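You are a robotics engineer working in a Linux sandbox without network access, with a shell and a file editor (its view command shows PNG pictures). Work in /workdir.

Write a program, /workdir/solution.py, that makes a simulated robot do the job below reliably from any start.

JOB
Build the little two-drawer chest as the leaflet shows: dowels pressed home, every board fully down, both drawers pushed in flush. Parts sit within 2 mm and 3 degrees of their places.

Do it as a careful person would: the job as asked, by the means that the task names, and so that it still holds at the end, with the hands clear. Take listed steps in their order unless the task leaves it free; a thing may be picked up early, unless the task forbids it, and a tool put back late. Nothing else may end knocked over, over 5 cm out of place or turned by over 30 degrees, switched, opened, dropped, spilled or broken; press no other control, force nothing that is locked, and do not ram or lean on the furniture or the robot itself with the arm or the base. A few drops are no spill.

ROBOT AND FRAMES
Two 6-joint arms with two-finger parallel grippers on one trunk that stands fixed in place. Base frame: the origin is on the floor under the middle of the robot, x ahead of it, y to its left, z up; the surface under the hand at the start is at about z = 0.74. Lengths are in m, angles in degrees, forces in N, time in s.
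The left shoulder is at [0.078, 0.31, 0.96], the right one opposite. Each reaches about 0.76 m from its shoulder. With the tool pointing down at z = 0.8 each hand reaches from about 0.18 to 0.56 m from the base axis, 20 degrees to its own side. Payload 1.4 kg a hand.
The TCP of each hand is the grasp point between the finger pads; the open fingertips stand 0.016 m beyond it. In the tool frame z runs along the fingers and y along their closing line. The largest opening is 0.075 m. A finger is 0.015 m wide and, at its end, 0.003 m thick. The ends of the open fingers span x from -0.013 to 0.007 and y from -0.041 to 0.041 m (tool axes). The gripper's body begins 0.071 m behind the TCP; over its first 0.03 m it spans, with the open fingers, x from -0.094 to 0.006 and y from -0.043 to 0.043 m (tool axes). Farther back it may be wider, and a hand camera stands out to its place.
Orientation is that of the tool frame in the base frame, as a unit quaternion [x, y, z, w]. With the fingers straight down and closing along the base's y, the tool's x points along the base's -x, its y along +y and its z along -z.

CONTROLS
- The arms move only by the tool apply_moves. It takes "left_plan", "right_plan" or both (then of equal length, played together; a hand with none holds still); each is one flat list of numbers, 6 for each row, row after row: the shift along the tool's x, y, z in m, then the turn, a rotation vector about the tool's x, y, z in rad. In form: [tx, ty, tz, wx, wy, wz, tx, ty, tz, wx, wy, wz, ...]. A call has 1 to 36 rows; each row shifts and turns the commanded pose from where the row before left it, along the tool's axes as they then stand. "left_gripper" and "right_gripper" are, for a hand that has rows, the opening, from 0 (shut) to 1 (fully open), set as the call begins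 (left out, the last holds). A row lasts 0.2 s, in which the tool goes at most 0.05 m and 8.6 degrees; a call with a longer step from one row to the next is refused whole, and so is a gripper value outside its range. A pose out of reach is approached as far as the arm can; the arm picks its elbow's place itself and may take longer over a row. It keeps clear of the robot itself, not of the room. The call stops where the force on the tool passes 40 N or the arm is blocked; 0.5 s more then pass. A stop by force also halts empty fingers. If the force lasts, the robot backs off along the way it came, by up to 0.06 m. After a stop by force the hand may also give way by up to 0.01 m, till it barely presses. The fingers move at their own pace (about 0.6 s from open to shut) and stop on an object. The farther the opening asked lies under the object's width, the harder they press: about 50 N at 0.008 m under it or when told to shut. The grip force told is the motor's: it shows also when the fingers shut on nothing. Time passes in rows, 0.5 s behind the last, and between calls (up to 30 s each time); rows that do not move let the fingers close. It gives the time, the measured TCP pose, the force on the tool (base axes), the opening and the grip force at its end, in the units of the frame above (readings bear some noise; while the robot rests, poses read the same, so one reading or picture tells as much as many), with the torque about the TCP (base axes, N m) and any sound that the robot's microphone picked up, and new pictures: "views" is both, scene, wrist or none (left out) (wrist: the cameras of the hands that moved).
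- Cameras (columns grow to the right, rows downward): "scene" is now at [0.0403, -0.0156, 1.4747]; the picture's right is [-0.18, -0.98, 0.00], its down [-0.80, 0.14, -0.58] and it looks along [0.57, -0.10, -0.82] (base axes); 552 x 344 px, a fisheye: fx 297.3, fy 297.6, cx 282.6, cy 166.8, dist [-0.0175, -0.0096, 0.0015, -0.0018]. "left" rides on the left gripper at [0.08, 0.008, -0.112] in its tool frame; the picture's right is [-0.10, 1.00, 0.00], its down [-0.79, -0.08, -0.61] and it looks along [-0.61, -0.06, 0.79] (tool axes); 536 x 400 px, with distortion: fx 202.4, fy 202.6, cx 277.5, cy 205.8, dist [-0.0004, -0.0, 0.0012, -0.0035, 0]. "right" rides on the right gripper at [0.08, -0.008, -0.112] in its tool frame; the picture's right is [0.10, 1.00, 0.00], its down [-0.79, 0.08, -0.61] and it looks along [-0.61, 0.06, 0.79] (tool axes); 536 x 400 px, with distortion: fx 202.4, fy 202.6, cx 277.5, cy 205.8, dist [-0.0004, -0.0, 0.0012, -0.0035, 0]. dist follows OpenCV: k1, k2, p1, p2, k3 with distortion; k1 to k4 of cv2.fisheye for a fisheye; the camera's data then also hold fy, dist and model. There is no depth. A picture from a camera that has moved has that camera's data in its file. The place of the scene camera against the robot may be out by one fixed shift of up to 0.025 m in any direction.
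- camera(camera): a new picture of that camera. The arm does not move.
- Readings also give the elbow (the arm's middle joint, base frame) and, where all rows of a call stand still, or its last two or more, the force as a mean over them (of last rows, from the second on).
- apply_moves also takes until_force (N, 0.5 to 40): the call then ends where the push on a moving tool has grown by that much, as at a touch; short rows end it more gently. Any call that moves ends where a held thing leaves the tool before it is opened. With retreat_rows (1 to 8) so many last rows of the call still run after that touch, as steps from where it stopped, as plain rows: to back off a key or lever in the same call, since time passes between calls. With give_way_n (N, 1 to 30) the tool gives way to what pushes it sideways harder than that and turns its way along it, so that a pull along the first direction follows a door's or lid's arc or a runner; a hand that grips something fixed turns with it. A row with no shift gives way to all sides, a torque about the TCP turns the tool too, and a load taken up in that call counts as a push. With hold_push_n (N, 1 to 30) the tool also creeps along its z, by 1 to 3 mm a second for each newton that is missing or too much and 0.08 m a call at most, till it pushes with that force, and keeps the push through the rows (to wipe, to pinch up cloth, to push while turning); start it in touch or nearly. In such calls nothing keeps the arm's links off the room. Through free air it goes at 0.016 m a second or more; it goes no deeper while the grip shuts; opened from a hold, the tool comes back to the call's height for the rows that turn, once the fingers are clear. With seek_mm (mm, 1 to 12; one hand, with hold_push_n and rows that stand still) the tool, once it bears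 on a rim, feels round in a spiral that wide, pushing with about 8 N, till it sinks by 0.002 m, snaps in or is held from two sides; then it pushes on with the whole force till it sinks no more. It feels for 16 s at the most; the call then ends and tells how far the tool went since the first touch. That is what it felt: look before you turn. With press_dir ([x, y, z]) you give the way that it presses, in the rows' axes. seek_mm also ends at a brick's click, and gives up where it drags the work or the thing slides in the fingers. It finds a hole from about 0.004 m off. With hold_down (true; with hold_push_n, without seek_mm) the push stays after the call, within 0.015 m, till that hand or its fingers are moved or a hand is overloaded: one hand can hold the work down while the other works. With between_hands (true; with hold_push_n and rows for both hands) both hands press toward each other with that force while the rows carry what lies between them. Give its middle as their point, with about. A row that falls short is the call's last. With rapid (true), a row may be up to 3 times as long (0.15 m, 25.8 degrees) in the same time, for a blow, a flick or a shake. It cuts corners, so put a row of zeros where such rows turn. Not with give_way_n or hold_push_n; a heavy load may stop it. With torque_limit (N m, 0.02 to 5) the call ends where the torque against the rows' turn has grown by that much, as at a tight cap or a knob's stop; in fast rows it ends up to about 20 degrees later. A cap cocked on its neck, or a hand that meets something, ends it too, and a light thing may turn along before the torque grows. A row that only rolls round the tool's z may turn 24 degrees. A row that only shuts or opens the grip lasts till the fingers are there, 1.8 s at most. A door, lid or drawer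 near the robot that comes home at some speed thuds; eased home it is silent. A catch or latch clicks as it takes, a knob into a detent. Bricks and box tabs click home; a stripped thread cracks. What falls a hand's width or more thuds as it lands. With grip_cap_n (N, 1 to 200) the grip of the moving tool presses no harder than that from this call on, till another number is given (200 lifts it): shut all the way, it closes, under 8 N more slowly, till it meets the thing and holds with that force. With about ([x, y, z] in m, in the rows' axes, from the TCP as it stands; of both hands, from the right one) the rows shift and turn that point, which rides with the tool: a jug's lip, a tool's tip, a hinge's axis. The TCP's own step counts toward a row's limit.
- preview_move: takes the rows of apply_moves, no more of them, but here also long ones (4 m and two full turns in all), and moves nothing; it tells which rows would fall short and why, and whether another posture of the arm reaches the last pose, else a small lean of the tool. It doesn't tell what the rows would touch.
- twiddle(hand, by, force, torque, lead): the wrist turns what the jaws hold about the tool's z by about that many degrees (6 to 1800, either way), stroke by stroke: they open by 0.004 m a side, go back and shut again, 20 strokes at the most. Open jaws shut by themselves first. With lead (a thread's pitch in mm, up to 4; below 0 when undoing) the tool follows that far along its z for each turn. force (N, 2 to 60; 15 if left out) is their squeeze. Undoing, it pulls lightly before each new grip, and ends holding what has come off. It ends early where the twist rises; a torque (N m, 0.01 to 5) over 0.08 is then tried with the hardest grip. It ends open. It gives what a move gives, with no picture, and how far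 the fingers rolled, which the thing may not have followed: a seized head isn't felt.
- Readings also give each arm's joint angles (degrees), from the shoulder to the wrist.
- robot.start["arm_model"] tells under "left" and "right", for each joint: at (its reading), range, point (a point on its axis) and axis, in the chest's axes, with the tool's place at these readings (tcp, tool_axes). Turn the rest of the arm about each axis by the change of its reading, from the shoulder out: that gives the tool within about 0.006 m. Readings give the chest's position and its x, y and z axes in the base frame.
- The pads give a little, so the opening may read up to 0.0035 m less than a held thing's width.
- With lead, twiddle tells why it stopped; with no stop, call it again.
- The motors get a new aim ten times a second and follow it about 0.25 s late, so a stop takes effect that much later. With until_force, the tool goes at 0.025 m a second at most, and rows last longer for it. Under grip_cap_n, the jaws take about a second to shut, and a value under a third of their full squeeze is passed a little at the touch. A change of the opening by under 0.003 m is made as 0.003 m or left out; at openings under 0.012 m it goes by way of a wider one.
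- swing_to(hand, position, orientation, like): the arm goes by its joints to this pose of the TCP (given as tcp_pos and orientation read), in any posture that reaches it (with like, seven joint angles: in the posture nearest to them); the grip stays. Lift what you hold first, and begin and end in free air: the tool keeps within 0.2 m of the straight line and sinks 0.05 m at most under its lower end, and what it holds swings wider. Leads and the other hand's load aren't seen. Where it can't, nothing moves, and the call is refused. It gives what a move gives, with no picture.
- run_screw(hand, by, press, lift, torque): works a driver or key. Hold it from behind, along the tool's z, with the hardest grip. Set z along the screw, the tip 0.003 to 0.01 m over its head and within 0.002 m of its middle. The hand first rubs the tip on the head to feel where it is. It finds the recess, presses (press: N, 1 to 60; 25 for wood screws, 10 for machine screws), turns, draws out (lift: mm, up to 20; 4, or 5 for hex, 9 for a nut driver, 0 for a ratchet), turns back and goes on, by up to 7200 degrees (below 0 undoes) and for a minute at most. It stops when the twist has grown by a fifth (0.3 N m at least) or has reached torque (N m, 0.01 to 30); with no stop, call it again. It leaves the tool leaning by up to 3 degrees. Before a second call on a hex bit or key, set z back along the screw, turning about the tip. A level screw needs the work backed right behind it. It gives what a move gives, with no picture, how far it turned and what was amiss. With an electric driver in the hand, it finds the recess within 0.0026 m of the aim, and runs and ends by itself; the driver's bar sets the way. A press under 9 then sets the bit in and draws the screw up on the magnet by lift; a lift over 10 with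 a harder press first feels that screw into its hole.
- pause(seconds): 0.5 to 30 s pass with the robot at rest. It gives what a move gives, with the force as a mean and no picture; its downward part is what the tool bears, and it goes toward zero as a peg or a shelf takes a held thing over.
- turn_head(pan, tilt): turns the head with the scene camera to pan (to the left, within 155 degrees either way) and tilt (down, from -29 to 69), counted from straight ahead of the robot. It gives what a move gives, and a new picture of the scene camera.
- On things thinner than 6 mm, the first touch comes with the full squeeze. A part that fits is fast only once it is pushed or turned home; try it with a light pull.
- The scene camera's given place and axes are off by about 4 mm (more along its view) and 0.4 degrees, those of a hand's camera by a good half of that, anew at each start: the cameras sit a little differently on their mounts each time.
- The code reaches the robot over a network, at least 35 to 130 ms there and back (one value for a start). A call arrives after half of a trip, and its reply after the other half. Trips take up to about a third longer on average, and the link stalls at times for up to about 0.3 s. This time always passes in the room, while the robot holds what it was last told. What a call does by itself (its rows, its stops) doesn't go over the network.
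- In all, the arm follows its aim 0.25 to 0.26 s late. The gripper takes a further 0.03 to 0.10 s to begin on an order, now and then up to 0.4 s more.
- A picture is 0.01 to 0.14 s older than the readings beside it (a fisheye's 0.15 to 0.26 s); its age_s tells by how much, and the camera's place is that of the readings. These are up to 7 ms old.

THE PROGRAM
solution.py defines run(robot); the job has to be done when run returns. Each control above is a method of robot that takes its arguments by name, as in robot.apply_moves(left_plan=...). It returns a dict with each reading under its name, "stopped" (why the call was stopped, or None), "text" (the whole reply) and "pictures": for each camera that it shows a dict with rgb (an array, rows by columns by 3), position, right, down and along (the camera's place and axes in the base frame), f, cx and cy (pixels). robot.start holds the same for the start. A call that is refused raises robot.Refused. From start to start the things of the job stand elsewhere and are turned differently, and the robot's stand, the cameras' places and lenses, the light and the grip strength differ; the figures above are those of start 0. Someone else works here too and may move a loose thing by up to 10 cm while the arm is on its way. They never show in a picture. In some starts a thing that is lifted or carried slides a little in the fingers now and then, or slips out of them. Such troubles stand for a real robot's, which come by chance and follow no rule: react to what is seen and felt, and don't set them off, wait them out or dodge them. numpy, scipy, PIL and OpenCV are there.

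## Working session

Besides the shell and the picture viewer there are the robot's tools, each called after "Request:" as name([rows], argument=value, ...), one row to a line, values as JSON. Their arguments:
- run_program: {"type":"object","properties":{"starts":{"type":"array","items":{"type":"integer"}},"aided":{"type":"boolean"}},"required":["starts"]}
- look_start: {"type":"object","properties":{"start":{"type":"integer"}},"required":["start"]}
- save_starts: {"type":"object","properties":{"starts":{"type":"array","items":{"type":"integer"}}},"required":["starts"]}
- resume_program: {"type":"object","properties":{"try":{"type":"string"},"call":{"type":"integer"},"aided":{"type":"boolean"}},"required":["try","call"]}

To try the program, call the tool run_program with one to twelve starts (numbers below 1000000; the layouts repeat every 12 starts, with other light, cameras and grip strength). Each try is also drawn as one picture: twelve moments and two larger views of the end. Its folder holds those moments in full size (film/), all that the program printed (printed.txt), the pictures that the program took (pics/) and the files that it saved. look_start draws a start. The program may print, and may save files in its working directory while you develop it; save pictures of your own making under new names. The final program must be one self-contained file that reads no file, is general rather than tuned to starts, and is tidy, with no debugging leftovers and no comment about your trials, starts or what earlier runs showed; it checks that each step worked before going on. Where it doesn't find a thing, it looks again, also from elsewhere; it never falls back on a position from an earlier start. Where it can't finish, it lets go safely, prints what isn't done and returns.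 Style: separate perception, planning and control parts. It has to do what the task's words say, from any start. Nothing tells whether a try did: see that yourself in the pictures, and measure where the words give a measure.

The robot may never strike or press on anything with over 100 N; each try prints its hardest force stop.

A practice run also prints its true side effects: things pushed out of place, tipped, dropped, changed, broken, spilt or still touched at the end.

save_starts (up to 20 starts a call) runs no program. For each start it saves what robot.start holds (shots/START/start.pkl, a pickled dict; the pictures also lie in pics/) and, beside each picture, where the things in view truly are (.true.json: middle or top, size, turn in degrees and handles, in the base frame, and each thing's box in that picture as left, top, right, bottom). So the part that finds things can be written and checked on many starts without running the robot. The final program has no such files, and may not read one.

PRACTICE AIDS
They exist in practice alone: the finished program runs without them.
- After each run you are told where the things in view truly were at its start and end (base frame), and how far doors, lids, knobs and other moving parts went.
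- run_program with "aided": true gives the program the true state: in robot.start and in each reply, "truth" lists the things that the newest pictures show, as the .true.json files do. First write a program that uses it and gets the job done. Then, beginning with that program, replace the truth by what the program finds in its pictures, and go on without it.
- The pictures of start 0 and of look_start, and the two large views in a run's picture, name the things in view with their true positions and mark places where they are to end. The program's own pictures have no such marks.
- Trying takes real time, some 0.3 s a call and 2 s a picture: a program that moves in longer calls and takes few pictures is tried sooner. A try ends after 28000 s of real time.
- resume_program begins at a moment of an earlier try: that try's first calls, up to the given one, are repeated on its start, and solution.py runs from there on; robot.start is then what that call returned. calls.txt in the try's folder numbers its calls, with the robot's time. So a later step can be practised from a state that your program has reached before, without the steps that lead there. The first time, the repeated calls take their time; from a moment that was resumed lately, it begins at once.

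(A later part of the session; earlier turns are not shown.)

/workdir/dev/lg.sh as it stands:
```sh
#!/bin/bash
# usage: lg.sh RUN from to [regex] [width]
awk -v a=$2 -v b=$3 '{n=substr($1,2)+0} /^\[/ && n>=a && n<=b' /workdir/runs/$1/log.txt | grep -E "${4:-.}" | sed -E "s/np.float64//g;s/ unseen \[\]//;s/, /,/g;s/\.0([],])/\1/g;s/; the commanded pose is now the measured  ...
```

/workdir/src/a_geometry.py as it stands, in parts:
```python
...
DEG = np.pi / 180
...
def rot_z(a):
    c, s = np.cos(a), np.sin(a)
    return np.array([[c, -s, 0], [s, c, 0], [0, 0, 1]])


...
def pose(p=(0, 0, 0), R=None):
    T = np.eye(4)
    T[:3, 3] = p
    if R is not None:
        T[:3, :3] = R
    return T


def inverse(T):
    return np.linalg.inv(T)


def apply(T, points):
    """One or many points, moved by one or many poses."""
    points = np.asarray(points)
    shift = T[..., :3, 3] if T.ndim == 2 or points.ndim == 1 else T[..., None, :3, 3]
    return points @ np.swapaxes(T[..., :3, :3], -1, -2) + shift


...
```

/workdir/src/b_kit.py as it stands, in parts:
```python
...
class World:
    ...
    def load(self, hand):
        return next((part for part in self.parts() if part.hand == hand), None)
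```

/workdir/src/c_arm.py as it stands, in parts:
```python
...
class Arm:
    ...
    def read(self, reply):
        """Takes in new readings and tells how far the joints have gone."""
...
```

```bash
cd /workdir; cat src/d_vision.py; cat dev/hooks.py dev/dbg.py
```

```text
# ======================================================================================
# Perception: pictures, outlines of the parts in them, and fits of poses to the outlines
# ======================================================================================

# Usual log brightness and log red/blue ratio of each material; unknown for OTHER.
TINT = np.array([[np.nan, np.nan], [0, 0.05], [-0.8, -0.45], [-0.4, 0.6], [-0.4, 0.3],
                 [-1.6, 0.05], [-1.2, 0.65], [-0.15, 0.0]])
BOX_EDGES = [(axis, a, b) for axis in range(3) for a in (0, 1) for b in (0, 1)]


class Picture:
    """One picture, its lens, and the camera's pose in the board frame."""

    def __init__(self, data, hand=None):
        self.hand = hand
        self.rgb = data['rgb'].astype(np.float32)
        self.size = np.array(self.rgb.shape[1::-1])
        self.focal = np.array([data['f'], data.get('fy', data['f'])])
        self.centre = np.array([data['cx'], data['cy']])
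        self.dist = np.r_[data.get('dist', ()), np.zeros(5)][:5]
        self.fisheye = data.get('model') == 'fisheye'
        u, _, v = np.linalg.svd(np.array([data['right'], data['down'], data['along']]).T)
        self.given = pose(data['position'], u @ v)
        self.pose = self.given
        self.cov = self.solids = self.free = self.outline = self.counts = None
        self.blockers, self.sound = [], False

    def bend(self, xy):
        r2 = np.sum(xy * xy, axis=-1, keepdims=True)
        if self.fisheye:
            r = np.sqrt(r2) + 1e-12
            angle = np.arctan(r)
            return xy * angle * np.polyval(np.r_[self.dist[3::-1], 1], angle ** 2) / r
        k1, k2, p1, p2, k3 = self.dist
        p = np.array([p2, p1])
        return xy * (1 + r2 * (k1 + r2 * (k2 + r2 * k3)) + 2 * (xy @ p)[..., None]) + p * r2

    def project(self, points):
        """Pixels and depths of points of the board frame."""
        local = (points - self.pose[:3, 3]) @ self.pose[:3, :3]
        depth = local[..., 2]
        xy = np.clip(local[..., :2] / np.maximum(depth, 1e-4)[..., None], -8, 8)
        return self.bend(xy) * self.focal + self.centre, depth

    def rays(self, pixels):
        """Directions through pixels, scaled to unit depth."""
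        bent = (np.asarray(pixels, float) - self.centre) / self.focal
        if self.fisheye:
            r = np.linalg.norm(bent, axis=-1, keepdims=True) + 1e-12
            angle = r
            for _ in range(4):
                angle = r / np.polyval(np.r_[self.dist[3::-1], 1], angle ** 2)
            xy = bent * np.tan(np.minimum(angle, 1.5)) / r
        else:
            xy = bent
            for _ in range(3):
                xy = xy + bent - self.bend(xy)
        return np.concatenate([xy, np.ones_like(xy[..., :1])], axis=-1) @ self.pose[:3, :3].T

    def on_level(self, pixels, z):
        rays = self.rays(pixels)
        return self.pose[:3, 3] + rays * ((z - self.pose[2, 3]) / rays[..., 2:])

    def inside(self, pixels, margin=2):
        return np.all((pixels > margin) & (pixels < self.size - 1 - margin), axis=-1)

    def sample(self, pixels, image=None):
        image = self.rgb if image is None else image
        flat = pixels.reshape(-1, pixels.shape[-2], 2).astype(np.float32)
        values = cv2.remap(image, flat, None, cv2.INTER_LINEAR, borderMode=cv2.BORDER_REPLICATE)
        return values.reshape(pixels.shape[:-1] + image.shape[2:])


class Solids:
    """The boxes of some parts as they stand, for rays and distances."""

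    def __init__(self, parts, bulk=True):
        rows = [(part, lo, hi, colour) for part in parts for lo, hi, colour in part.boxes + part.bulk * bulk]
        self.parts = [row[0] for row in rows]
        self.axes = np.array([part.pose[:3, :3] for part in self.parts]).reshape(-1, 3, 3)
        self.middle = np.array([apply(part.pose, (lo + hi) / 2) for part, lo, hi, _ in rows]).reshape(-1, 3)
        self.half = np.array([(hi - lo) / 2 for _, lo, hi, _ in rows]).reshape(-1, 3)
        self.colour = np.array([row[3] for row in rows] + [OTHER])

    def cast(self, origin, rays):
        """For each ray the depth of the first hit, the box (-1 for none) and its face."""
        shape = rays.shape[:-1]
        rays = rays.reshape(-1, 3).astype(np.float32)
        start = np.einsum('bji,bj->bi', self.axes, origin - self.middle)
        enters, leave = [], np.inf
        for axis in range(3):
            slope = 1 / (rays @ self.axes[:, :, axis].T.astype(np.float32) + np.float32(1e-9))
            middle = -start[:, axis].astype(np.float32) * slope
            reach = self.half[:, axis].astype(np.float32) * np.abs(slope)
            enters.append(middle - reach)
            leave = np.minimum(leave, middle + reach)
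        enter = np.maximum(np.maximum(enters[0], enters[1]), enters[2])
        enter[(enter > leave) | (enter < 0.02)] = np.inf
        box = enter.argmin(axis=1)
        row = np.arange(len(box))
        depth = enter[row, box]
        face = np.argmax([e[row, box] for e in enters], axis=0)
        none = np.isinf(depth)
        return depth.reshape(shape), np.where(none, -1, box).reshape(shape), np.where(none, 0, face).reshape(shape)

    def distance(self, points, far=0.04, steep=1.0):
        """Signed distance of each point from the nearest box, up to a limit; heights count steep times."""
        flat = points.reshape(-1, 3).astype(np.float32)
        order = np.argsort(flat[:, 1])
        x, y, z = ordered = np.ascontiguousarray(flat[order].T)
        least = np.full(len(flat), far, np.float32)
        reach = np.einsum('bij,bj->bi', np.abs(self.axes), self.half) + far
        low, high = self.middle - reach, self.middle + reach
        for b in np.flatnonzero(np.all((high > ordered.min(axis=1)) & (low < ordered.max(axis=1)), axis=1)):
            i, j = np.searchsorted(y, np.float32([low[b, 1], high[b, 1]]))
            near = i + np.flatnonzero((z[i:j] < high[b, 2]) & (x[i:j] > low[b, 0]) & (x[i:j] < high[b, 0]))
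            beyond = np.abs(self.axes[b].T @ (ordered[:, near] - self.middle[b][:, None])) - self.half[b][:, None]
            beyond[np.abs(self.axes[b, 2]).argmax()] *= steep
            outside = np.sqrt(np.square(np.maximum(beyond, 0)).sum(axis=0))
            least[near] = np.minimum(least[near], outside + np.minimum(beyond.max(axis=0), 0))
        result = np.empty_like(least)
        result[order] = least
        return result.reshape(points.shape[:-1])


def box_pieces(picture, part):
    """Short pieces (from, to) of the box edges of a part that face the camera."""
    eye = apply(inverse(part.pose), picture.pose[:3, 3])
    lines = []
    for lo, hi, _ in part.boxes:
        ends = (lo, hi)
        facing = (eye < lo, eye > hi)
        for axis, a, b in BOX_EDGES:
            i, j = (axis + 1) % 3, (axis + 2) % 3
            if facing[a][i] or facing[b][j]:
                line = np.array([lo, hi])
                line[:, i], line[:, j] = ends[a][i], ends[b][j]
                lines.append(line)
    if not lines:
        return np.zeros((0, 2, 3))
    lines = apply(part.pose, np.array(lines))
    share = np.linspace(0, 1, 41)
    pixels, depth = picture.project(lines[:, :1] + share[:, None] * (lines[:, 1:] - lines[:, :1]))
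    seen = picture.inside(pixels, -10) & (depth > 0.02)
    lengths = np.linalg.norm(np.diff(pixels, axis=1), axis=2) * (seen[:, 1:] & seen[:, :-1])
    pieces = [np.zeros((0, 2, 3))]
    for line, run in zip(lines, np.c_[np.zeros(len(lines)), np.cumsum(lengths, axis=1)]):
        if run[-1] > 7:
            cuts = np.interp(np.linspace(1.5, run[-1] - 1.5, int(run[-1] / 16) + 2), run, share)
            points = line[0] + cuts[:, None] * (line[1] - line[0])
            pieces.append(np.stack([points[:-1], points[1:]], axis=1))
    return np.concatenate(pieces)


def round_pieces(picture, points):
    """Short pieces of the outline of a convex round piece, with its inside on their left."""
    pixels, depth = picture.project(points)
    if depth.min() < 0.02 or not picture.inside(pixels).any():
        return np.zeros((0, 2, 3))
    hull = cv2.convexHull(pixels.astype(np.float32), clockwise=True, returnPoints=False)[:, 0]
    hull = np.r_[hull, hull[0]]
    run = np.r_[0, np.cumsum(np.linalg.norm(np.diff(pixels[hull], axis=0), axis=1))]
    if run[-1] < 11:
        return np.zeros((0, 2, 3))
    middles = np.linspace(0, run[-1], max(6, int(run[-1] / 4)), endpoint=False)
    at = (middles[:, None] + [-0.8, 0.8]) % run[-1]
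    return np.stack([np.interp(at, run, points[hull, axis]) for axis in range(3)], axis=-1)


class Outline:
    """The pieces of outline that a picture should show of some parts."""

    def __init__(self, picture, parts, solids):
        pieces, owner, colour = [np.zeros((0, 2, 3))], [], []
        for index, part in enumerate(parts):
            if part.edges:
                groups = [(round_pieces(picture, apply(part.pose, points)), c) for points, c in part.rounds]
                for found, c in groups + [(box_pieces(picture, part), -1)]:
                    pieces.append(found)
                    owner += [index] * len(found)
                    colour += [c] * len(found)
        pieces, owner, colour = np.concatenate(pieces), np.array(owner, int), np.array(colour, int)
        pixels, depth = picture.project(pieces)
        along = unit(pixels[:, 1] - pixels[:, 0] + 1e-9)
        normal = np.c_[-along[:, 1], along[:, 0]]
        across = pixels[:, :, None] + np.array([-2.6, -0.8, 0.8, 2.6])[:, None] * normal[:, None, None]
        hit, box, face = solids.cast(picture.pose[:3, 3], picture.rays(across))
        label, seen = box * 3 + face, solids.colour[box]
        is_round = colour >= 0
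        hidden = hit < (depth * 0.96 - 0.002)[:, :, None]
        grazing = picture.focal[0] * 0.06
        near = np.abs(hit - depth[:, :, None]) < depth[:, :, None] / grazing
        index_of = {id(part): index for index, part in enumerate(parts)}
        own = np.array([index_of.get(id(part), -1) for part in solids.parts] + [-1])[box] == owner[:, None, None]
        step = (label[:, :, 1] != label[:, :, 2]) & np.any((own & near)[:, :, 1:3], axis=2)
        flush = (face[:, :, 1] == face[:, :, 2]) & (seen[:, :, 1] == seen[:, :, 2]) & np.all(near[:, :, 1:3], axis=2)
        step &= ~(flush & np.all(own[:, :, 1:3], axis=2))
        contrast = seen[:, :, 1] != seen[:, :, 2]
        alone = (label[:, :, 0] == label[:, :, 1]) & (label[:, :, 2] == label[:, :, 3])
        plain = (seen[:, :, 0] == seen[:, :, 1]) & (seen[:, :, 2] == seen[:, :, 3])
        good_box = np.all(step & (alone | (contrast & plain)), axis=1) & np.all(seen[:, 0] == seen[:, 1], axis=1)
        covered = hit < (depth - 0.0006 - depth / picture.focal[0])[:, :, None]
        sunk = np.any(covered[:, :, 1], axis=1) & (colour != BLACK)
        good_round = ~sunk & ~np.any(hidden[:, :, :2] | (hidden & ~own)[:, :, 2:], axis=(1, 2))
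        keep = np.where(is_round, good_round, good_box) & np.all(picture.inside(pixels, 4), axis=1)
        sides = np.c_[np.where(is_round, colour, seen[:, 0, 1]), seen[:, 0, 2]]

        self.picture, self.owner, self.sides = picture, owner[keep], sides[keep]
        self.pixels, self.normal, self.points = pixels[keep], normal[keep], pieces[keep].mean(axis=1)
        self.noise = np.where(is_round, 0.5, np.where(np.all(alone & contrast, axis=1), 0.3, 0.55))[keep]
        moved = picture.project(self.points[:, None] + np.vstack([np.zeros(3), 1e-4 * np.eye(3)]))[0]
        self.slope = np.einsum('nij,nj->ni', moved[:, 1:] - moved[:, :1], self.normal) / 1e-4
        self.trust = np.zeros(len(self.owner))

    def search(self, reach):
        """The four likeliest edges across each piece: their offsets in pixels and their weights."""
        if len(self.owner) == 0:
            return np.zeros((0, 4)), np.zeros((0, 4))
        steps = np.arange(-reach - 2, reach + 2.1, 0.5)
        share = np.linspace(0, 1, 7)[:, None]
        line = self.pixels[:, :1] + share * (self.pixels[:, 1:] - self.pixels[:, :1])
        profile = self.picture.sample(line[:, :, None] + steps[:, None] * self.normal[:, None, None]).mean(axis=1)
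        change = profile[:, 3:] + profile[:, 2:-1] - profile[:, 1:-2] - profile[:, :-3]
        strength = np.sqrt(np.square(change).mean(axis=2)) / 2
        before, middle, after = strength[:, :-2], strength[:, 1:-1], strength[:, 2:]
        fine = 0.25 * (after - before) / np.maximum(2 * middle - before - after, 1e-3)
        offsets = (steps[2:-3] + 0.25) + np.clip(fine, -0.25, 0.25)
        logs = np.log(profile + 12)
        jump = logs[:, :-5] - logs[:, 5:]
        light, tint = jump.mean(axis=2), jump[..., 0] - jump[..., 2]
        expected = TINT[self.sides[:, 0]] - TINT[self.sides[:, 1]]
        misfit = np.square((light - expected[:, :1]) / 0.6) + np.square((tint - 0.8 * expected[:, 1:]) / 0.28)
        match = np.where(np.isnan(misfit), 0.4, 0.04 + np.exp(-0.5 * np.nan_to_num(misfit)))
        weights = np.where((middle >= before) & (middle > after), match * middle ** 2 / (middle ** 2 + 36), 0)
        best = np.argsort(-weights * (1 - 0.3 * np.abs(offsets) / reach), axis=1)[:, :4]
        return np.take_along_axis(offsets, best, 1), np.take_along_axis(weights, best, 1)

    def jacobian(self, T):
        """Pixels that each piece moves for a step of a frame T that carries it."""
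        return np.c_[self.slope @ T[:3, :3], np.cross(self.points - T[:3, 3], self.slope) @ T[:3, :3]]


def agreement(offsets, weights, moved, width):
    """Weight of each found edge when the pieces have moved so far."""
    return weights * np.exp(-0.5 * np.square((offsets - moved[..., None]) / width))


def solve_offsets(J, offsets, weights, noise, mean, cov, widths, starts):
    """The robust step that lays the pieces on their edges, and its information matrix."""
    prior = np.linalg.inv(cov)
    trials = [np.zeros(len(mean))]
    if starts:
        draws = np.random.default_rng(0).standard_normal((starts, len(mean))) @ np.linalg.cholesky(cov).T + mean
        scores = agreement(offsets, weights, draws @ J.T, widths[0]).max(axis=2).sum(axis=1)
        trials += list(draws[np.argsort(-scores)[:5]])
    best = None
    rows = np.arange(len(J))
    for step in trials:
        for width in widths:
            for _ in range(2):
                support = agreement(offsets, weights, J @ step, width)
                choice = support.argmax(axis=1)
                trust = support[rows, choice] / (support.sum(axis=1) + 0.12)
                scale = trust / (noise ** 2 + max(width - 0.7, 0) ** 2)
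                information = J.T @ (J * scale[:, None])
                step = np.linalg.solve(information + prior, J.T @ (scale * offsets[rows, choice]) + prior @ mean)
        score = 3 * trust.sum() - 0.5 * (step - mean) @ prior @ (step - mean)
        if best is None or score > best[0]:
            best = score, step, information, trust
    return best[1:]


def fit(pictures, parts, free=(), blockers=()):
    """Adjusts the pictures' cameras and the free parts to the edges; all need a covariance.

    A held part rides on the camera of its hand, another on its base.  Returns for each part
    the number of pieces of outline that were looked for and the number found.
    """
    blocks = list(pictures) + list(free)
    cameras = {picture.hand: picture for picture in pictures}
    carrier = {id(part): cameras.get(part.hand) if part.hand else part.base for part in list(parts) + list(blockers)}
    size = 6 * len(blocks)
    cov = np.zeros((size, size))
    for i, block in enumerate(blocks):
        cov[6 * i:6 * i + 6, 6 * i:6 * i + 6] = block.cov
    total = np.zeros(size)
    reach = None
    for round_number in range(4):
        solids = Solids(list(parts) + list(blockers), bulk=False)
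        outlines = [Outline(picture, parts, solids) for picture in pictures]
        J = np.zeros((sum(len(o.owner) for o in outlines), size))
        first = 0
        for outline in outlines:
            rows = slice(first, first + len(outline.owner))
            first = rows.stop
            for i, block in enumerate(blocks):
                rides = np.array([part is block or carrier[id(part)] is block for part in parts], float)
                sign = rides[outline.owner] - (block is outline.picture)
                J[rows, 6 * i:6 * i + 6] = sign[:, None] * outline.jacobian(block.pose)
        owner = np.concatenate([o.owner for o in outlines])
        if len(J) == 0:
            trust, information = np.zeros(0), 0
            break
        if reach is None:
            doubts = np.sqrt(np.sum(J @ cov * J, axis=1))
            doubt = max(np.percentile(doubts[owner == i], 80) for i in np.unique(owner))
            reach = int(np.clip(2.5 * doubt + 2, 4, 36))
        offsets, weights = map(np.concatenate, zip(*(outline.search(reach) for outline in outlines)))
        noise = np.concatenate([outline.noise for outline in outlines])
        widths = np.geomspace(np.clip(reach / 4, 1.2, 4), 0.7, 3 if reach <= 4 else 5)
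        starts = 0 if reach <= 5 else min(25 * reach, 600)
        step, information, trust = solve_offsets(J, offsets, weights, noise, -total, cov, widths, starts)
        total += step
        for i, block in enumerate(blocks):
            before, block.pose = block.pose, block.pose @ step_pose(step[6 * i:6 * i + 6])
            for part in list(parts) + list(blockers):
                if carrier[id(part)] is block:
                    part.pose = block.pose @ inverse(before) @ part.pose
        moved = np.abs(J @ step).max()
        if moved < 0.7 and reach <= 6:
            break
        reach = 4 if moved < 8 else 6
    after = np.linalg.inv(information + np.linalg.inv(cov))
    for i, block in enumerate(blocks):
        block.cov = after[6 * i:6 * i + 6, 6 * i:6 * i + 6]
    first = 0
    for outline in outlines:
        outline.trust = trust[first:first + len(outline.owner)]
        outline.picture.outline = outline
        first += len(outline.owner)
    return {part: (int(np.sum(owner == i)), int(np.sum(trust[owner == i] > 0.4))) for i, part in enumerate(parts)}


def refine(pictures, parts, free, blockers):
    """Fits, but keeps only what the edges bear out.  Returns the parts that were found."""
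    before = {part: (part.pose, part.cov) for part in free}
    for part in free:
        part.stir(0.1)
    counts = fit(pictures, parts, free, blockers)
    seen = [part for part, (looked, found) in counts.items() if found >= max(6, 0.5 * looked)]
    for picture in pictures:
        found = (picture.outline.trust > 0.4) & np.array([part in seen for part in parts])[picture.outline.owner]
        picture.sound, picture.counts = found.sum() >= max(6, 0.36 * len(found)), counts
    for part in free:
        if part not in seen:
            part.pose, part.cov = before[part]
    return seen


def seek(pictures, part, others):
    """A clearly better pose, somewhat further afield, for a part whose outline was hardly found; or None."""
    looked, found = pictures[0].counts[part]
    if part.boxes and looked >= 14 and found < 0.68 * looked:
        for size in (3, 9):
            twin = part.at(part.pose)
            twin.stir(size)
            wanted, got = fit(list(map(copy.copy, pictures)), [twin], [twin], list(map(copy.copy, others)))[twin]
            if got > max(0.58 * wanted, 1.15 * found + 4):
                return twin.pose
    return None


def observe(pictures, parts, blockers):
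    """Refines the cameras and all parts but the first; does so anew if one of them has strayed."""
    before = [(thing, thing.pose, thing.cov) for thing in pictures + parts + blockers]
    seen = refine(pictures, parts, parts[1:], blockers)
    places = {part: seek(pictures, part, [rest for rest in parts if rest is not part] + blockers) for part in parts[1:]}
    strays = {part: place for part, place in places.items() if place is not None}
    if strays:
        for thing, place, cov in before:
            thing.pose, thing.cov = strays.get(thing, place), cov
        for part in strays:
            part.stir(1)
        seen = refine(pictures, parts, parts[1:], blockers)
    for part, (looked, found) in pictures[0].counts.items():
        missing = looked >= 25 and found < 0.3 * looked and all(picture.sound for picture in pictures)
        part.lost = bool(part.boxes) and part not in seen and (part.lost or missing)
    return seen


def foresee(picture, part, base, blockers):
    """How uncertain the corners of a part would be against a base, going by one picture that is yet to be taken."""
    outline = Outline(picture, [part, base], Solids([part, base, *blockers], bulk=False))
    noise = np.hypot(outline.noise, 0.3 * MM * np.linalg.norm(outline.slope, axis=1))
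    J = outline.jacobian(part.pose) / (noise * np.where(outline.sides[:, 0] == outline.sides[:, 1], 2, 1))[:, None]
    prior = np.linalg.inv(part.play + spread(1.5, 1.5, 1.5, 0.5, 0.5, 0.5) * (1 if part.hand else 0.2))
    cov = sum(np.linalg.inv(J[outline.owner == i].T @ J[outline.owner == i] + prior) for i in (0, 1))
    levers = np.array([np.c_[np.eye(3), np.cross(np.eye(3), corner).T] for corner in part.shell(1.0)])
    return np.sqrt(np.einsum('nij,jk,nik->n', levers, cov, levers).mean())
def show(d): return mm(d.pose[:3,3])
def pose_txt(T): return mm(T[:3,3]),(rotvec(T[:3,:3])/DEG).round(1).tolist()
def rel(s,p): return pose_txt(inverse(s.world.chest.pose)@p.pose)
def hooks():
    for n in ('lay_out','hand_over','insert','drive'):
        wrap(Dowelling,n,before=lambda s,*a,n=n:say('==',n,*[(d.hand,mm(d.grip[:3,3]),d.grip[:3,2].round(2).tolist(),mm(s.overlap(d))) for d in a[:1]],*a[1:2]))
    for n in ('pick','nudge'):
        wrap(Dowelling,n,before=lambda s,d,c,*a,n=n:say('==',n,show(d),true_of(d)[0],c.hand,round(c.score,1),*a,'known',len(s.world.loose_dowels()),'empty',len(s.empty)))
    wrap(Survey,'find_dowels',lambda s,r,*a,**k:say('dowels',[(show(d),true_of(d)[0]) for d in s.world.loose_dowels()]))
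    wrap(Rig,'set_fingers',lambda s,r,h,o,**k:say('fingers',h[0],mm(o),mm(r),'tip',mm(apply(s.tool(h),TIP_MIDDLE))))
    wrap(Rig,'press',lambda s,r,h,*a,**k:say('press',h[0],a,r,P.force[h],mm(apply(s.tool(h),TIP_MIDDLE)),[pose_txt(d.pose) for d in s.world.parts() if d.hand]))
    wrap(Bench,'take',before=lambda s,p,c:say('== take',p.name,pose_txt(p.pose),true_of(p),c.hand,round(c.score,1),mm(c.tool[:3,3]),c.tool[:3,2].round(2)))
    wrap(Bench,'pass_on',before=lambda s,p,c:say('== pass_on',p.name,c.hand,round(c.score,1),mm(c.tool[:3,3]),c.tool[:3,2].round(2)))
    wrap(Bench,'set_down',before=lambda s,p,T:say('== set_down',p.name,pose_txt(T)))
    wrap(Bench,'hover',lambda s,r,p,*a,**k:say('hover',p.name,rel(s,p),true_of(p),'q',(s.rig.arms[p.hand].q/DEG).round().tolist()))
    wrap(Bench,'push_down',before=lambda s,p,f:say('== push_down',mm(p),f))
    wrap(Carcass,'misfit',lambda s,r,p,*a:say('== misfit',p.name,mm(r),rel(s,p),true_of(p),'chest',pose_txt(s.chest.pose),true_of(s.chest)))
    wrap(Carcass,'lower',lambda s,r,p,pl,h,*a:say('lower',p.name,mm(h),'stays',mm(r),rel(s,p),P.force[p.hand]))
    wrap(Planner,'vantage',lambda s,r,h,p,*a:say('vantage',h[0],p.name,mm(r[1]),r[0] is not None and mm((r[0]@inverse(s.cal.fingers[h]))[:3,3])))
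    wrap(Survey,'relocate',lambda s,r:say('== relocated',[(p.name,pose_txt(p.pose)) for p in s.world.drawers+[s.world.top]]),lambda s:say('== relocate',[p.name for p in s.world.parts() if p.lost]))
    wrap(Drawers,'push',before=lambda s,p,proud:say('== push',mm(proud),rel(s,p),true_of(p),true_of(s.chest)))
    wrap(Drawers,'pull',before=lambda s,p:say('== pull',rel(s,p),true_of(p),true_of(s.chest)))
    wrap(Chest,'join',before=lambda s,p,T:say('== join',p.name,pose_txt(inverse(s.pose)@p.pose),true_of(p),pose_txt(s.pose),true_of(s)))
    wrap(Bench,'move_aside',before=lambda s,p,g:say('== move_aside',p.name,pose_txt(p.pose)))
    wrap(Bench,'slide_board',lambda s,r,g:say('== slid',mm(g[:2,3]),mm(s.cal.board()[:2,3]),true_board() is not None and pose_txt(true_board())))
    wrap(Rig,'shove',lambda s,r,h,*a:say('shove',mm(a[0]),[pose_txt(d.pose) for d in s.world.parts() if d.hand]))
    wrap(Rig,'glide',lambda s,r,h,*a,**k:[say('glide',d.name,pose_txt(d.pose),P.force[h]) for d in s.world.parts() if d.hand==h and d.name in ('drawer',) and len(a)>1 and a[1]<0.005])
    wrap(Job,'next_stop',lambda s,r,g:say('next_stop',mm(g[:2,3]),r is not None and mm(r[:2,3]),[round(s.rig.plan.handle(h,np.eye(4)).score,1) for h in HANDS]))
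    wrap(Job,'recover',before=lambda s:say('== recover'))
def stages(robot,names,ck=None):
    instrument(robot); hooks(); name=''
    try:
        job=load(ck) if ck else Job(P)
        if not ck: job.survey.begin()
        for name in names:
            (getattr(job,name) if isinstance(name,str) else lambda:name(job))(); name=getattr(name,'__name__',name); keep(job,name); print(name,P.n,round(P.t),end='; ')
    except Exception: say(traceback.format_exc()); print('FAILED',name,traceback.format_exc()[-200:])
    finally: finish()
import pickle,sys,os,glob,time
np.set_printoptions(precision=4, suppress=True, linewidth=200)
def overlay(pic,sc=2,crop=None,txt=''):
    im=cv2.resize(np.clip(pic.rgb,0,255).astype(np.uint8)[...,::-1],None,fx=sc,fy=sc,interpolation=cv2.INTER_CUBIC)
    o=getattr(pic,'outline',None)
    if o is not None:
        for px,t in zip(o.pixels,o.trust):
            a,b=((px+0.5)*sc-0.5)*16; cv2.line(im,tuple(a.astype(int)),tuple(b.astype(int)),(0,255,0) if t>0.4 else (0,0,255),1,cv2.LINE_AA,4)
    if pic.hand: im=im[::-1,::-1].copy()
    if crop: x,y,w,h=[int(c*sc) for c in crop]; im=im[y:y+h,x:x+w].copy()
    cv2.putText(im,txt,(5,15),0,0.5,(0,255,255),1)
    return im
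def montage(ims,cols,out='/tmp/a.png'):
    H=max(i.shape[0] for i in ims);W=max(i.shape[1] for i in ims)
    ims=[cv2.copyMakeBorder(i,0,H-i.shape[0],0,W-i.shape[1],0) for i in ims]
    while len(ims)%cols: ims.append(np.zeros_like(ims[0]))
    cv2.imwrite(out,np.vstack([np.hstack(ims[r:r+cols]) for r in range(0,len(ims),cols)]))
def truth_board(L):
    tb=[t for e in L for t in e[2].get('truth',[]) if 'plinth' in t['name']][0]
    return pose([tb['centre'][0],tb['centre'][1],0.749],rot_z((tb['yaw']+90)*DEG))@pose([-0.085,0,0])
def load_log(run):
    L=pickle.load(open(f'runs/{run}/log.pkl','rb'))
    for c in ('left','right','scene'):
        files=sorted(glob.glob(f'runs/{run}/pics/*_{c}.png'),key=lambda f:int(os.path.basename(f).split('_')[0])); ps=[e[2]['pictures'][c] for e in L if c in e[2].get('pictures',{})]
        for p,f in zip(ps,files if len(files)==len(ps) else files[len(files)-len(ps):]): p['file']=f
    return L
def with_rgb(run,i,r):
    r=dict(r); r['pictures']={c:dict(p,rgb=cv2.imread(p['file'])[...,::-1]) for c,p in r.get('pictures',{}).items()}; return r
class Replay:
    def __init__(s,run): s.run=run; s.L=load_log(run); s.i=0; s.start=with_rgb(run,0,s.L[0][2])
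    def __getattr__(s,name):
        def f(**k):
            s.i+=1; assert s.L[s.i][0]==name,(s.i,name,s.L[s.i][0]); return with_rgb(s.run,s.i,s.L[s.i][2])
        return f
def scatter(x,y,c,xl,yl,title,n=300):
    im=np.full((n,n,3),255,np.uint8); f=lambda v,l:((np.asarray(v)-l[0])/(l[1]-l[0])*n).astype(int)
    cv2.line(im,(int(f(0,xl)),0),(int(f(0,xl)),n),(200,200,200)); cv2.line(im,(0,n-int(f(0,yl))),(n,n-int(f(0,yl))),(200,200,200))
    col=cv2.applyColorMap(np.clip((c-c.min())/(np.ptp(c)+1e-9)*255,0,255).astype(np.uint8)[:,None],cv2.COLORMAP_JET)[:,0]
    for a,b,k in zip(f(x,xl),f(y,yl),col): cv2.circle(im,(int(a),n-int(b)),1,k.tolist(),-1)
    cv2.putText(im,f'{title} {xl}{yl}',(3,12),0,0.36,(0,0,0),1); cv2.rectangle(im,(0,0),(n-1,n-1),(0,0,0)); return im
```

```bash
cd /workdir; for k in 73 83; do echo "#### $k"; dev/lg.sh 027_start$k 0 9999 '==|press|Trouble|fault' 200 | head -70; done
```

```text
#### 73
49 == slid [418,102.1] [421.1,102.4] ([418,100,749],[0,0,0])
56 == pick [-8,-81.5,4.4] [-7,-82,4] left -0.8 True known 6 empty 6
64 == lay_out ('left',[3,0.1,11.7],[-0,1,-0],30.0)
71 == pick [-130.4,-90.3,44.1] [-129,-92,44] left -0.2 False known 6 empty 6
82 == hand_over ('left',[7.9,0.1,12.6],[0.99,-0.01,-0.11],13.0)
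103 == insert ('right',[-0.4,-0,16.4],[0.38,-0,0.92],14.5) (30,-127.5)
111 press r (22,) False [2,2,10] [123.1,-127.5,27.3] [([124.4,-127.2,26.8],[-45,169.5,2.3])]
113 == recover
116 == insert ('right',[-0.9,-0.4,17],[0.37,-0.02,0.93],14.0) (30,-127.5)
122 press r (22,) False [-2,-2,6] [114.8,-126.2,20.5] [([116.3,-125.8,18.6],[-34.3,172.8,0.9])]
122 == drive ('right',[-0.6,-0.2,18.4],[0.36,-0.01,0.93],12.5) (30,-127.5)
123 press r (28,) True [-6,-4,27] [114.7,-126.3,14.1] [([116.2,-125.9,12.1],[-34.3,172.7,0.4])]
128 == join dowel ([30.5,-127.5,21.1],[0,0,-0.1]) ([116,-127,21],-52,2) ([84.6,-0,0.3],[-0,0.1,0.1]) ([85,0,8],0,0)
128 == pick [0.8,-31.5,4.2] [2,-32,4] left -0.5 True known 5 empty 5
143 == lay_out ('left',[-5.8,-0,13.1],[-0.99,-0,0.12],17.0)
150 == pick [-130.3,-89,43.8] [-129,-89,44] left -0.2 False known 5 empty 5
160 == hand_over ('left',[10.2,0.2,12.2],[0.99,0,-0.11],10.5)
182 == insert ('right',[0.2,-0.1,16.7],[0.21,-0,0.98],14.0) (-42,-127.5)
191 press r (22,) True [-2,0,5] [43.7,-128.7,20.9] [([43.8,-128.7,19.8],[44.7,-171.8,-0.8])]
191 == drive ('right',[0.1,-0.1,17.1],[0.21,-0,0.98],14.0) (-42,-127.5)
196 == join dowel ([-42.3,-127.7,21],[0.2,0.1,0]) ([44,-128,21],-41,178) ([84.8,-0.1,0.2],[0,0.1,0.1]) ([85,0,8],0,0)
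196 == move_aside drawer ([-135.7,-280.1,0.4],[-0.2,-0,-0.1])
196 == take drawer ([-135.7,-280.1,0.4],[-0.2,-0,-0.1]) ([-83,-281,36],0,0) right -0.2 [4,-3.3,70.7] [ 0.    0.21 -0.98]
205 == set_down drawer ([-165.6,-293.1,0],[0,0,-20.1])
213 == pick [-52.3,-212.8,3.5] [-54,-208,4] right -0.6 False known 4 empty 4
215 == pick [-114.6,-212.3,2.7] [-113,-212,4] right -5.1 False known 4 empty 4
227 == lay_out ('right',[4.8,0.2,9.7],[0.98,0,-0.22],16.0)
234 == pick [-133.4,-93.6,43.7] [-133,-95,44] right -0.2 False known 3 empty 4
242 == hand_over ('right',[9.2,0,11.9],[0.99,0.01,-0.11],11.5)
261 == insert ('left',[0.9,0,16],[0.19,-0,0.98],15.0) (-42,127.5)
266 press l (22,) True [-1,0,4] [43.5,127.4,22] [([42.4,127.4,22.3],[-0.2,178.8,-0.2])]
266 == drive ('left',[0.9,0,15.4],[0.22,0.01,0.98],15.5) (-42,127.5)
271 == join dowel ([-42.4,127.3,21.1],[-0,-0.1,0.1]) ([42,128,21],-17,0) ([85.1,0.4,0.3],[0,0,0.1]) ([85,0,8],0,0)
271 == pick [-122.3,-150.1,3.5] [-54,-208,4] right -3.4 True known 2 empty 3
280 == lay_out ('right',[5,0.1,11.8],[-0.03,1,-0.01],30.0)
288 == pick [-132.4,-78.7,43.8] [-131,-79,44] right -0.2 False known 2 empty 3
299 == hand_over ('right',[10,-0.1,11.1],[0.99,0,-0.15],11.0)
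326 == insert ('left',[-0,0.1,14.8],[0.31,0.01,0.95],16.0) (30,127.5)
336 press l (22,) True [-4,0,5] [114.8,127.4,19.1] [([114.4,127.6,20.5],[-0.2,179.4,-0.4])]
336 == drive ('left',[-0.2,0.1,14.5],[0.33,0.01,0.94],16.5) (30,127.5)
341 == join dowel ([29.5,127.3,20.7],[-0.1,-0.1,0]) ([114,128,21],-3,179) ([84.9,0.5,0.5],[0.1,0,0.3]) ([85,0,8],0,0)
343 == pick [-54.6,-207.9,4.1] [-54,-208,4] right -0.6 False known 2 empty 2
354 == hand_over ('right',[9.6,0.2,11.1],[0.97,0,-0.26],11.5)
369 == recover
373 == hand_over ('right',[9.8,0.4,13.3],[0.92,0.01,-0.39],11.0)
399 == insert ('left',[0.9,0.2,15.3],[0.32,0.01,0.95],15.5) (30,0)
409 press l (22,) True [-2,1,4] [115.4,1.2,18.9] [([114.9,1.4,19.5],[23.3,177.4,0])]
409 == drive ('left',[0.3,0,15.3],[0.31,0,0.95],15.5) (30,0)
414 == join dowel ([29.1,0.2,20.8],[0,-0,0]) ([115,1,21],151,178) ([84.9,0.9,0.4],[0.1,-0.1,0.4]) ([85,1,8],0,0)
414 == recover
419 == nudge [276.5,-81.1,-3.8] [280,-80,-5] right -1.7 known 1 empty 1
431 == nudge [280,-71.4,-3.8] [282,-70,-5] right -2.0 known 1 empty 1
443 == nudge [280.7,-65.9,-3.9] [285,-61,-5] right -2.2 known 1 empty 1
459 == nudge [281.8,-57.3,-3.6] [285,-56,-5] right -2.5 known 1 empty 1
474 == nudge [283.5,-50.1,-3.8] [287,-50,-5] right -2.8 known 1 empty 1
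488 == nudge [291,-37.1,-4.6] [295,-36,-5] right -4.2 known 1 empty 1
505 == nudge [289.9,-33.8,-4.4] [295,-36,-5] right -4.2 known 1 empty 1
517 == pick [117.6,-11.3,24.5] [115,1,21] left -0.7 True known 2 empty 1
527 == relocate ['chest']
529 == recover
533 == relocate ['chest']
536 == recover
540 == relocate ['chest']
543 == recover
547 == relocate ['chest']
550 == recover
554 == relocate ['chest']
557 == recover
561 == relocate ['chest']
564 == recover
#### 83
52 == slid [416.6,-51.7] [421.5,-51.8] ([428,-51,749],[0,0,0])
60 == pick [156.1,-183.4,4.5] [155,-184,4] right -0.7 False known 6 empty 6
81 == hand_over ('right',[11.7,-0.1,10.2],[0.95,0,-0.3],9.0)
103 == insert ('left',[0.9,0,15.8],[0.21,0,0.98],15.0) (30,127.5)
110 press l (22,) False [-4,1,7] [113.8,126.6,26.6] [([112.8,127,27.5],[33.4,173.6,-0.6])]
112 == recover
115 == insert ('left',[0.7,0,14.8],[0.29,0,0.96],16.0) (30,127.5)
128 press l (22,) True [-4,1,4] [115.4,127.8,19.3] [([114.3,128.1,19.6],[-34.9,-175.4,-0.3])]
128 == drive ('left',[1,-0.1,15.4],[0.26,-0,0.96],15.5) (30,127.5)
133 == join dowel ([29.6,127.9,20.9],[-0,0,-0.1]) ([116,127,21],109,2) ([85.3,0.1,-0.2],[-0.2,-0.1,0]) ([85,-1,8],0,0)
133 == pick [0.9,-82.9,3.6] [1,-83,4] right -0.7 True known 5 empty 5
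143 == lay_out ('right',[-1.8,-0,13.6],[-0.96,-0,0.29],21.5)
150 == pick [-127.3,-85,44.1] [-127,-84,44] right -0.2 False known 5 empty 5
159 == hand_over ('right',[10.8,-0,10],[0.97,-0.01,-0.24],10.0)
184 == insert ('left',[0.3,-0,17.3],[0.21,-0,0.98],13.5) (-42,127.5)
193 press l (22,) True [0,0,5] [42.7,127.2,20.7] [([42.7,127.2,19.3],[-34.6,-176.3,0.1])]
193 == drive ('left',[0.3,-0,17.4],[0.21,-0,0.98],13.5) (-42,127.5)
198 == join dowel ([-41.5,127.8,21],[-0,0,-0.2]) ([44,127,21],-82,179) ([84.9,0.2,0.3],[-0.1,-0.1,0.3]) ([85,-1,8],0,0)
198 == pick [7.1,-151.1,3.7] [6,-151,4] right -2.2 True known 4 empty 4
207 == lay_out ('right',[3.9,-0,12.6],[0,1,0],30.0)
214 == pick [-131.3,-89.4,44] [-132,-88,44] left -0.3 False known 4 empty 4
228 == hand_over ('left',[8.7,-0,12.1],[0.99,-0,-0.13],12.0)
250 == insert ('right',[0.6,-1.1,17.3],[0.15,-0.05,0.99],13.5) (-42,-127.5)
257 press r (22,) True [-1,0,4] [43.8,-128.2,22.6] [([43.4,-128.3,21.1],[0.5,-179.7,0.1])]
257 == drive ('right',[0.6,-0.1,17.4],[0.15,-0.01,0.99],13.5) (-42,-127.5)
262 == join dowel ([-42.2,-127.2,20.9],[0.1,0,0.1]) ([43,-128,21],259,180) ([85.3,-0.5,0.4],[0.1,0,0.1]) ([85,-1,8],0,0)
262 == pick [-99.7,-151.9,4.1] [2,-204,4] right -2.3 True known 3 empty 3
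272 == lay_out ('right',[4,0.1,14.7],[-0.05,1,-0.01],30.0)
279 == pick [-131.3,-59.2,43.6] [-131,-59,44] left -0.2 False known 2 empty 3
289 == hand_over ('left',[11,0.2,10.8],[0.99,0.01,-0.15],10.0)
315 == insert ('right',[0.6,-0,16],[0.21,-0,0.98],15.0) (30,-127.5)
321 press r (22,) False [3,1,7] [119.7,-131.2,28.5] [([119.2,-131.4,29.3],[-21.8,175,3.7])]
323 == recover
326 == insert ('right',[0.2,-0.1,15],[0.26,-0.01,0.96],16.0) (30,-127.5)
335 press r (22,) False [4,2,8] [120.9,-130.9,28] [([120.4,-131.1,28.9],[-22.5,175,3.3])]
337 == recover
340 == insert ('right',[0.2,-0.1,15],[0.26,-0.01,0.96],16.0) (30,-127.5)
348 press r (22,) True [-1,0,5] [115.4,-129.4,19.1] [([115,-129.6,20],[22.3,-177.2,-1.3])]
348 == drive ('right',[0.2,-0.1,15],[0.26,-0.01,0.96],16.0) (30,-127.5)
353 == join dowel ([29.4,-127.9,20.9],[0.2,0.1,-0]) ([115,-129,21],55,2) ([85.5,-0.2,0.1],[0.2,-0.1,0.2]) ([86,-1,8],0,0)
355 == pick [2.8,-203.9,3.7] [2,-204,4] right -2.3 True known 2 empty 2
363 == lay_out ('right',[1.8,-0.1,10.3],[0.97,-0,-0.26],19.5)
370 == pick [-130.7,-93.9,43.9] [-131,-93,44] left -0.6 False known 2 empty 2
389 == hand_over ('left',[8.9,-0,11.2],[0.97,-0,-0.25],12.0)
414 == insert ('right',[0.4,0.4,19.1],[0.3,0.02,0.95],11.5) (30,0)
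431 press r (22,) True [-7,-3,2] [118.8,2,19.5] [([119.6,2.5,15.9],[-46.2,172.3,0.1])]
431 == drive ('right',[0.3,0,19.7],[0.3,0,0.95],11.0) (30,0)
436 == join dowel ([30.7,0.5,21.3],[0.1,0.1,0]) ([116,-1,21],17,177) ([85.3,0.1,0.1],[0.1,-0.1,0.1]) ([86,-1,8],0,0)
436 == recover
451 == pick [42.9,127.8,22.5] [44,127,21] left -0.2 False known 2 empty 1
460 == recover
464 == recover
474 == pick [111.9,-124.2,22.7] [115,-129,21] right -0.4 False known 1 empty 1
495 == relocate ['chest']
497 == recover
501 == relocate ['chest']
504 == recover
508 == relocate ['chest']
511 == recover
515 == relocate ['chest']
518 == recover
522 == relocate ['chest']
525 == recover
529 == relocate ['chest']
532 == recover
536 == relocate ['chest']
539 == recover
543 == relocate ['chest']
546 == recover
550 == relocate ['chest']
```

```bash
cd /workdir; ls shots | head -50; cat dev/env.py; cat dev/probe.py
```

```text
0
1
10
11
2
3
4
5
6
7
8
9
import glob as _g
for _f in sorted(_g.glob('/workdir/src/[a-z]_*.py'))+['/workdir/dev/dbg.py']: exec(compile(open(_f).read(),_f,'exec'))
import types,traceback
def register():
    m=types.ModuleType(Part.__module__); m.__dict__.update(globals()); sys.modules[Part.__module__]=m
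def strip(r):
    o=dict(r); o.pop('text',None)
    if 'pictures' in o: o['pictures']={c:{k:v for k,v in p.items() if k!='rgb'} for c,p in o['pictures'].items()}
    return o
LOGF=None
def say(*a):
    global LOGF
    LOGF=LOGF or open('log.txt','a'); print(f'[{P.n} {P.t:.0f}s]',*a,file=LOGF,flush=True)
class Probe:
    def __init__(s,robot): s.robot=robot; s.start=robot.start; s.Refused=robot.Refused; s.n=0; s.t=0; s.log=[('start',{},strip(s.start))]; s.truth={}; s.note(s.start); s.looks=0
    def note(s,r):
        s.t=r.get('t',s.t); s.force={h:np.round(r.get(h+'_wrist_force',[0,0,0])).astype(int).tolist() for h in HANDS}
        if 'truth' in r: s.truth=r['truth']
    def __getattr__(s,name):
        if name.startswith('__'): raise AttributeError(name)
        def f(**k):
            s.n+=1; r=getattr(s.robot,name)(**k); s.log.append((name,k,strip(r))); s.note(r)
            odd={a:b for a,b in r.items() if a=='heard' or ' hand' in a or 'went since' in a or (a=='stopped' and b)}
            if odd: say('  !',odd)
            return r
        return f
class Pk(pickle.Pickler):
    def persistent_id(s,o): return 'robot' if isinstance(o,Probe) else None
class Un(pickle.Unpickler):
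    def persistent_id(s,o): return None
    def persistent_load(s,i): return P
def keep(job,name):
    register(); f=open(name+'.ck','wb'); Pk(f).dump((job,P.n)); f.close(); say('checkpoint',name)
def load(name):
    register(); job,P.n=Un(open('/workdir/runs/'+name+'.ck','rb')).load(); return job
def mm(v): return (np.asarray(v)*1e3).round(1).tolist()
def true_board():
    tb=[t for t in P.truth if 'work board' in t['name']]
    if tb: P.B=pose([tb[0]['centre'][0],tb[0]['centre'][1],0.749],rot_z((tb[0]['yaw']+90)*DEG))
    return P.__dict__.get('B')
def true_of(part):
    B=true_board(); key=part.name.split()[-1].replace('chest','plinth'); ts=[t for t in P.truth if key in t['name']]
    if B is None or not ts: return None,
    cs=[apply(inverse(B),t['centre']) for t in ts]; i=int(np.argmin([np.linalg.norm(c-part.pose[:3,3]) for c in cs]))
    return mm(cs[i]),float(round(ts[i]['yaw']-heading(B)/DEG+90,1)),ts[i]['tilt']
def wrap(cls,name,after=None,before=None):
    f=getattr(cls,name)
    def g(self,*a,**k):
        if before: before(self,*a,**k)
        r=f(self,*a,**k)
        if after: after(self,r,*a,**k)
        return r
    setattr(cls,name,g)
def after_look(rig,r,*hands):
    os.makedirs('ov',exist_ok=True)
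    for p in r[0]:
        cv2.imwrite(f'ov/{P.n:04d}_{p.hand[0]}.jpg',overlay(p,2,txt=f'{P.n} {p.hand}'),[1,88])
    c=r[0][0].counts; tr=[(int((p.outline.trust>0.4).sum()),len(p.outline.trust)) for p in r[0]]
    say('look',''.join(h[0] for h in hands),tr,'unseen',[(p.name,c[p]) for p in c if c[p][0]>=10 and p not in r[1]],*[('held',c[p],mm(p.grip[:3,3]),p.grip[:3,2].round(2).tolist()) for p in c if p.hand])
def after_settle(rig,r,hand,goal,point=TIP_MIDDLE,*a,**k): say('settle',hand[0],mm(apply(rig.tool(hand),point)-apply(goal,point)))
_seek=seek
def seek(pictures,part,others):
    r=_seek(pictures,part,others)
    if r is not None: say('  stray',part.name,pictures[0].counts[part],mm(r[:3,3]-part.pose[:3,3]),round(np.linalg.norm(step_between(r,part.pose)[3:])/DEG,1))
    return r
def trouble_init(self,*a): Exception.__init__(self,*a); say('TROUBLE',*a)
def instrument(robot):
    global P
    P=Probe(robot); wrap(Rig,'look',after_look); wrap(Rig,'settle',after_settle); Trouble.__init__=trouble_init
    return P
def finish():
    pickle.dump(P.log,open('log.pkl','wb')); print('calls',P.n,'t',P.t,'cpu',round(time.process_time()))
```

```bash
cd /workdir; dev/lg.sh 027_start83 430 500 '.' 260 | grep -v "^[0-9]* look\|settle" | head -70
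```

```text
431   ! {'stopped': 'row 8 (right hand): SANK','went': [0.0036,0.002,-0.0109],'heard': 'snap'}
431 press r (22,) True [-7,-3,2] [118.8,2,19.5] [([119.6,2.5,15.9],[-46.2,172.3,0.1])]
431 == drive ('right',[0.3,0,19.7],[0.3,0,0.95],11.0) (30,0)
434 fingers r 20.0 19.6 tip [118.9,2.6,20.7]
436 == join dowel ([30.7,0.5,21.3],[0.1,0.1,0]) ([116,-1,21],17,177) ([85.3,0.1,0.1],[0.1,-0.1,0.1]) ([86,-1,8],0,0)
436 TROUBLE no loose dowel can be taken
436 == recover
451 dowels [([312.5,-74.9,-3.3],[315,-76,-5]),([42.9,127.8,22.5],[44,127,21])]
451 == pick [42.9,127.8,22.5] [44,127,21] left -0.2 False known 2 empty 1
460 fingers l 0.0 0.0 tip [45.1,116.3,17.8]
460 TROUBLE the left fingers have missed their hold
460 == recover
464 TROUBLE no loose dowel can be taken
464 == recover
474 dowels [([111.9,-124.2,22.7],[115,-129,21])]
474 == pick [111.9,-124.2,22.7] [115,-129,21] right -0.4 False known 1 empty 1
493 fingers r 0.0 6.4 tip [117,-130.4,17]
495 == relocate ['chest']
497 TROUBLE the chest is nowhere to be seen
497 == recover
```

```bash
cd /workdir; cat > dev/lay.py <<'E'
exec(open('dev/env.py').read())
import json
for k in range(12):
    ts={}
    for f in glob.glob(f'shots/{k}/pics/*.true.json'):
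        d=json.load(open(f)); d=d if isinstance(d,list) else d.get('things',d)
        for t in d: ts[(t['name'],tuple(t.get('centre',t.get('middle'))))]=t
    b=[t for t in ts.values() if 'work board' in t['name']][0]
    B=pose([b['centre'][0],b['centre'][1],0.749],rot_z((b['yaw']+90)*DEG))
    print(k,'board',b['centre'][:2],b['yaw']+90,'dowels',[(apply(inverse(B),t['centre'])*1e3).round().astype(int).tolist() for t in ts.values() if 'dowel' in t['name'] and 'holder' not in t['name']])
    print('    drawers',[((apply(inverse(B),t['centre'])*1e3).round().astype(int).tolist(),t['yaw']-b['yaw']) for t in ts.values() if 'drawer' in t['name']])
E
python3 dev/lay.py
```

```text
0 board [0.535, 0.015] 0.0 dowels [[-25, -158, 4], [-75, -204, 4], [174, -202, 4], [135, -201, 4], [202, -141, -5], [-1, -151, 4]]
    drawers [([-84, -280, 36], 0.0), ([88, -280, 36], 0.0)]
1 board [0.5, 0.1] 0.0 dowels [[-55, -207, 4], [-123, -153, 4], [-115, -207, 4]]
    drawers [([-85, -280, 36], 0.0), ([60, -284, 36], 264.0)]
2 board [0.5, 0.2] 0.0 dowels [[-20, -178, 18], [-63, -202, 4], [80, -147, 4]]
    drawers [([-106, -300, 36], 83.0), ([87, -280, 36], 0.0)]Traceback (most recent call last):
  File "/workdir/dev/lay.py", line 8, in <module>
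    b=[t for t in ts.values() if 'work board' in t['name']][0]
      ~~~~~~~~~~~~~~~~~~~~~~~~~~~~~~~~~~~~~~~~~~~~~~~~~~~~~^^^
IndexError: list index out of range
```

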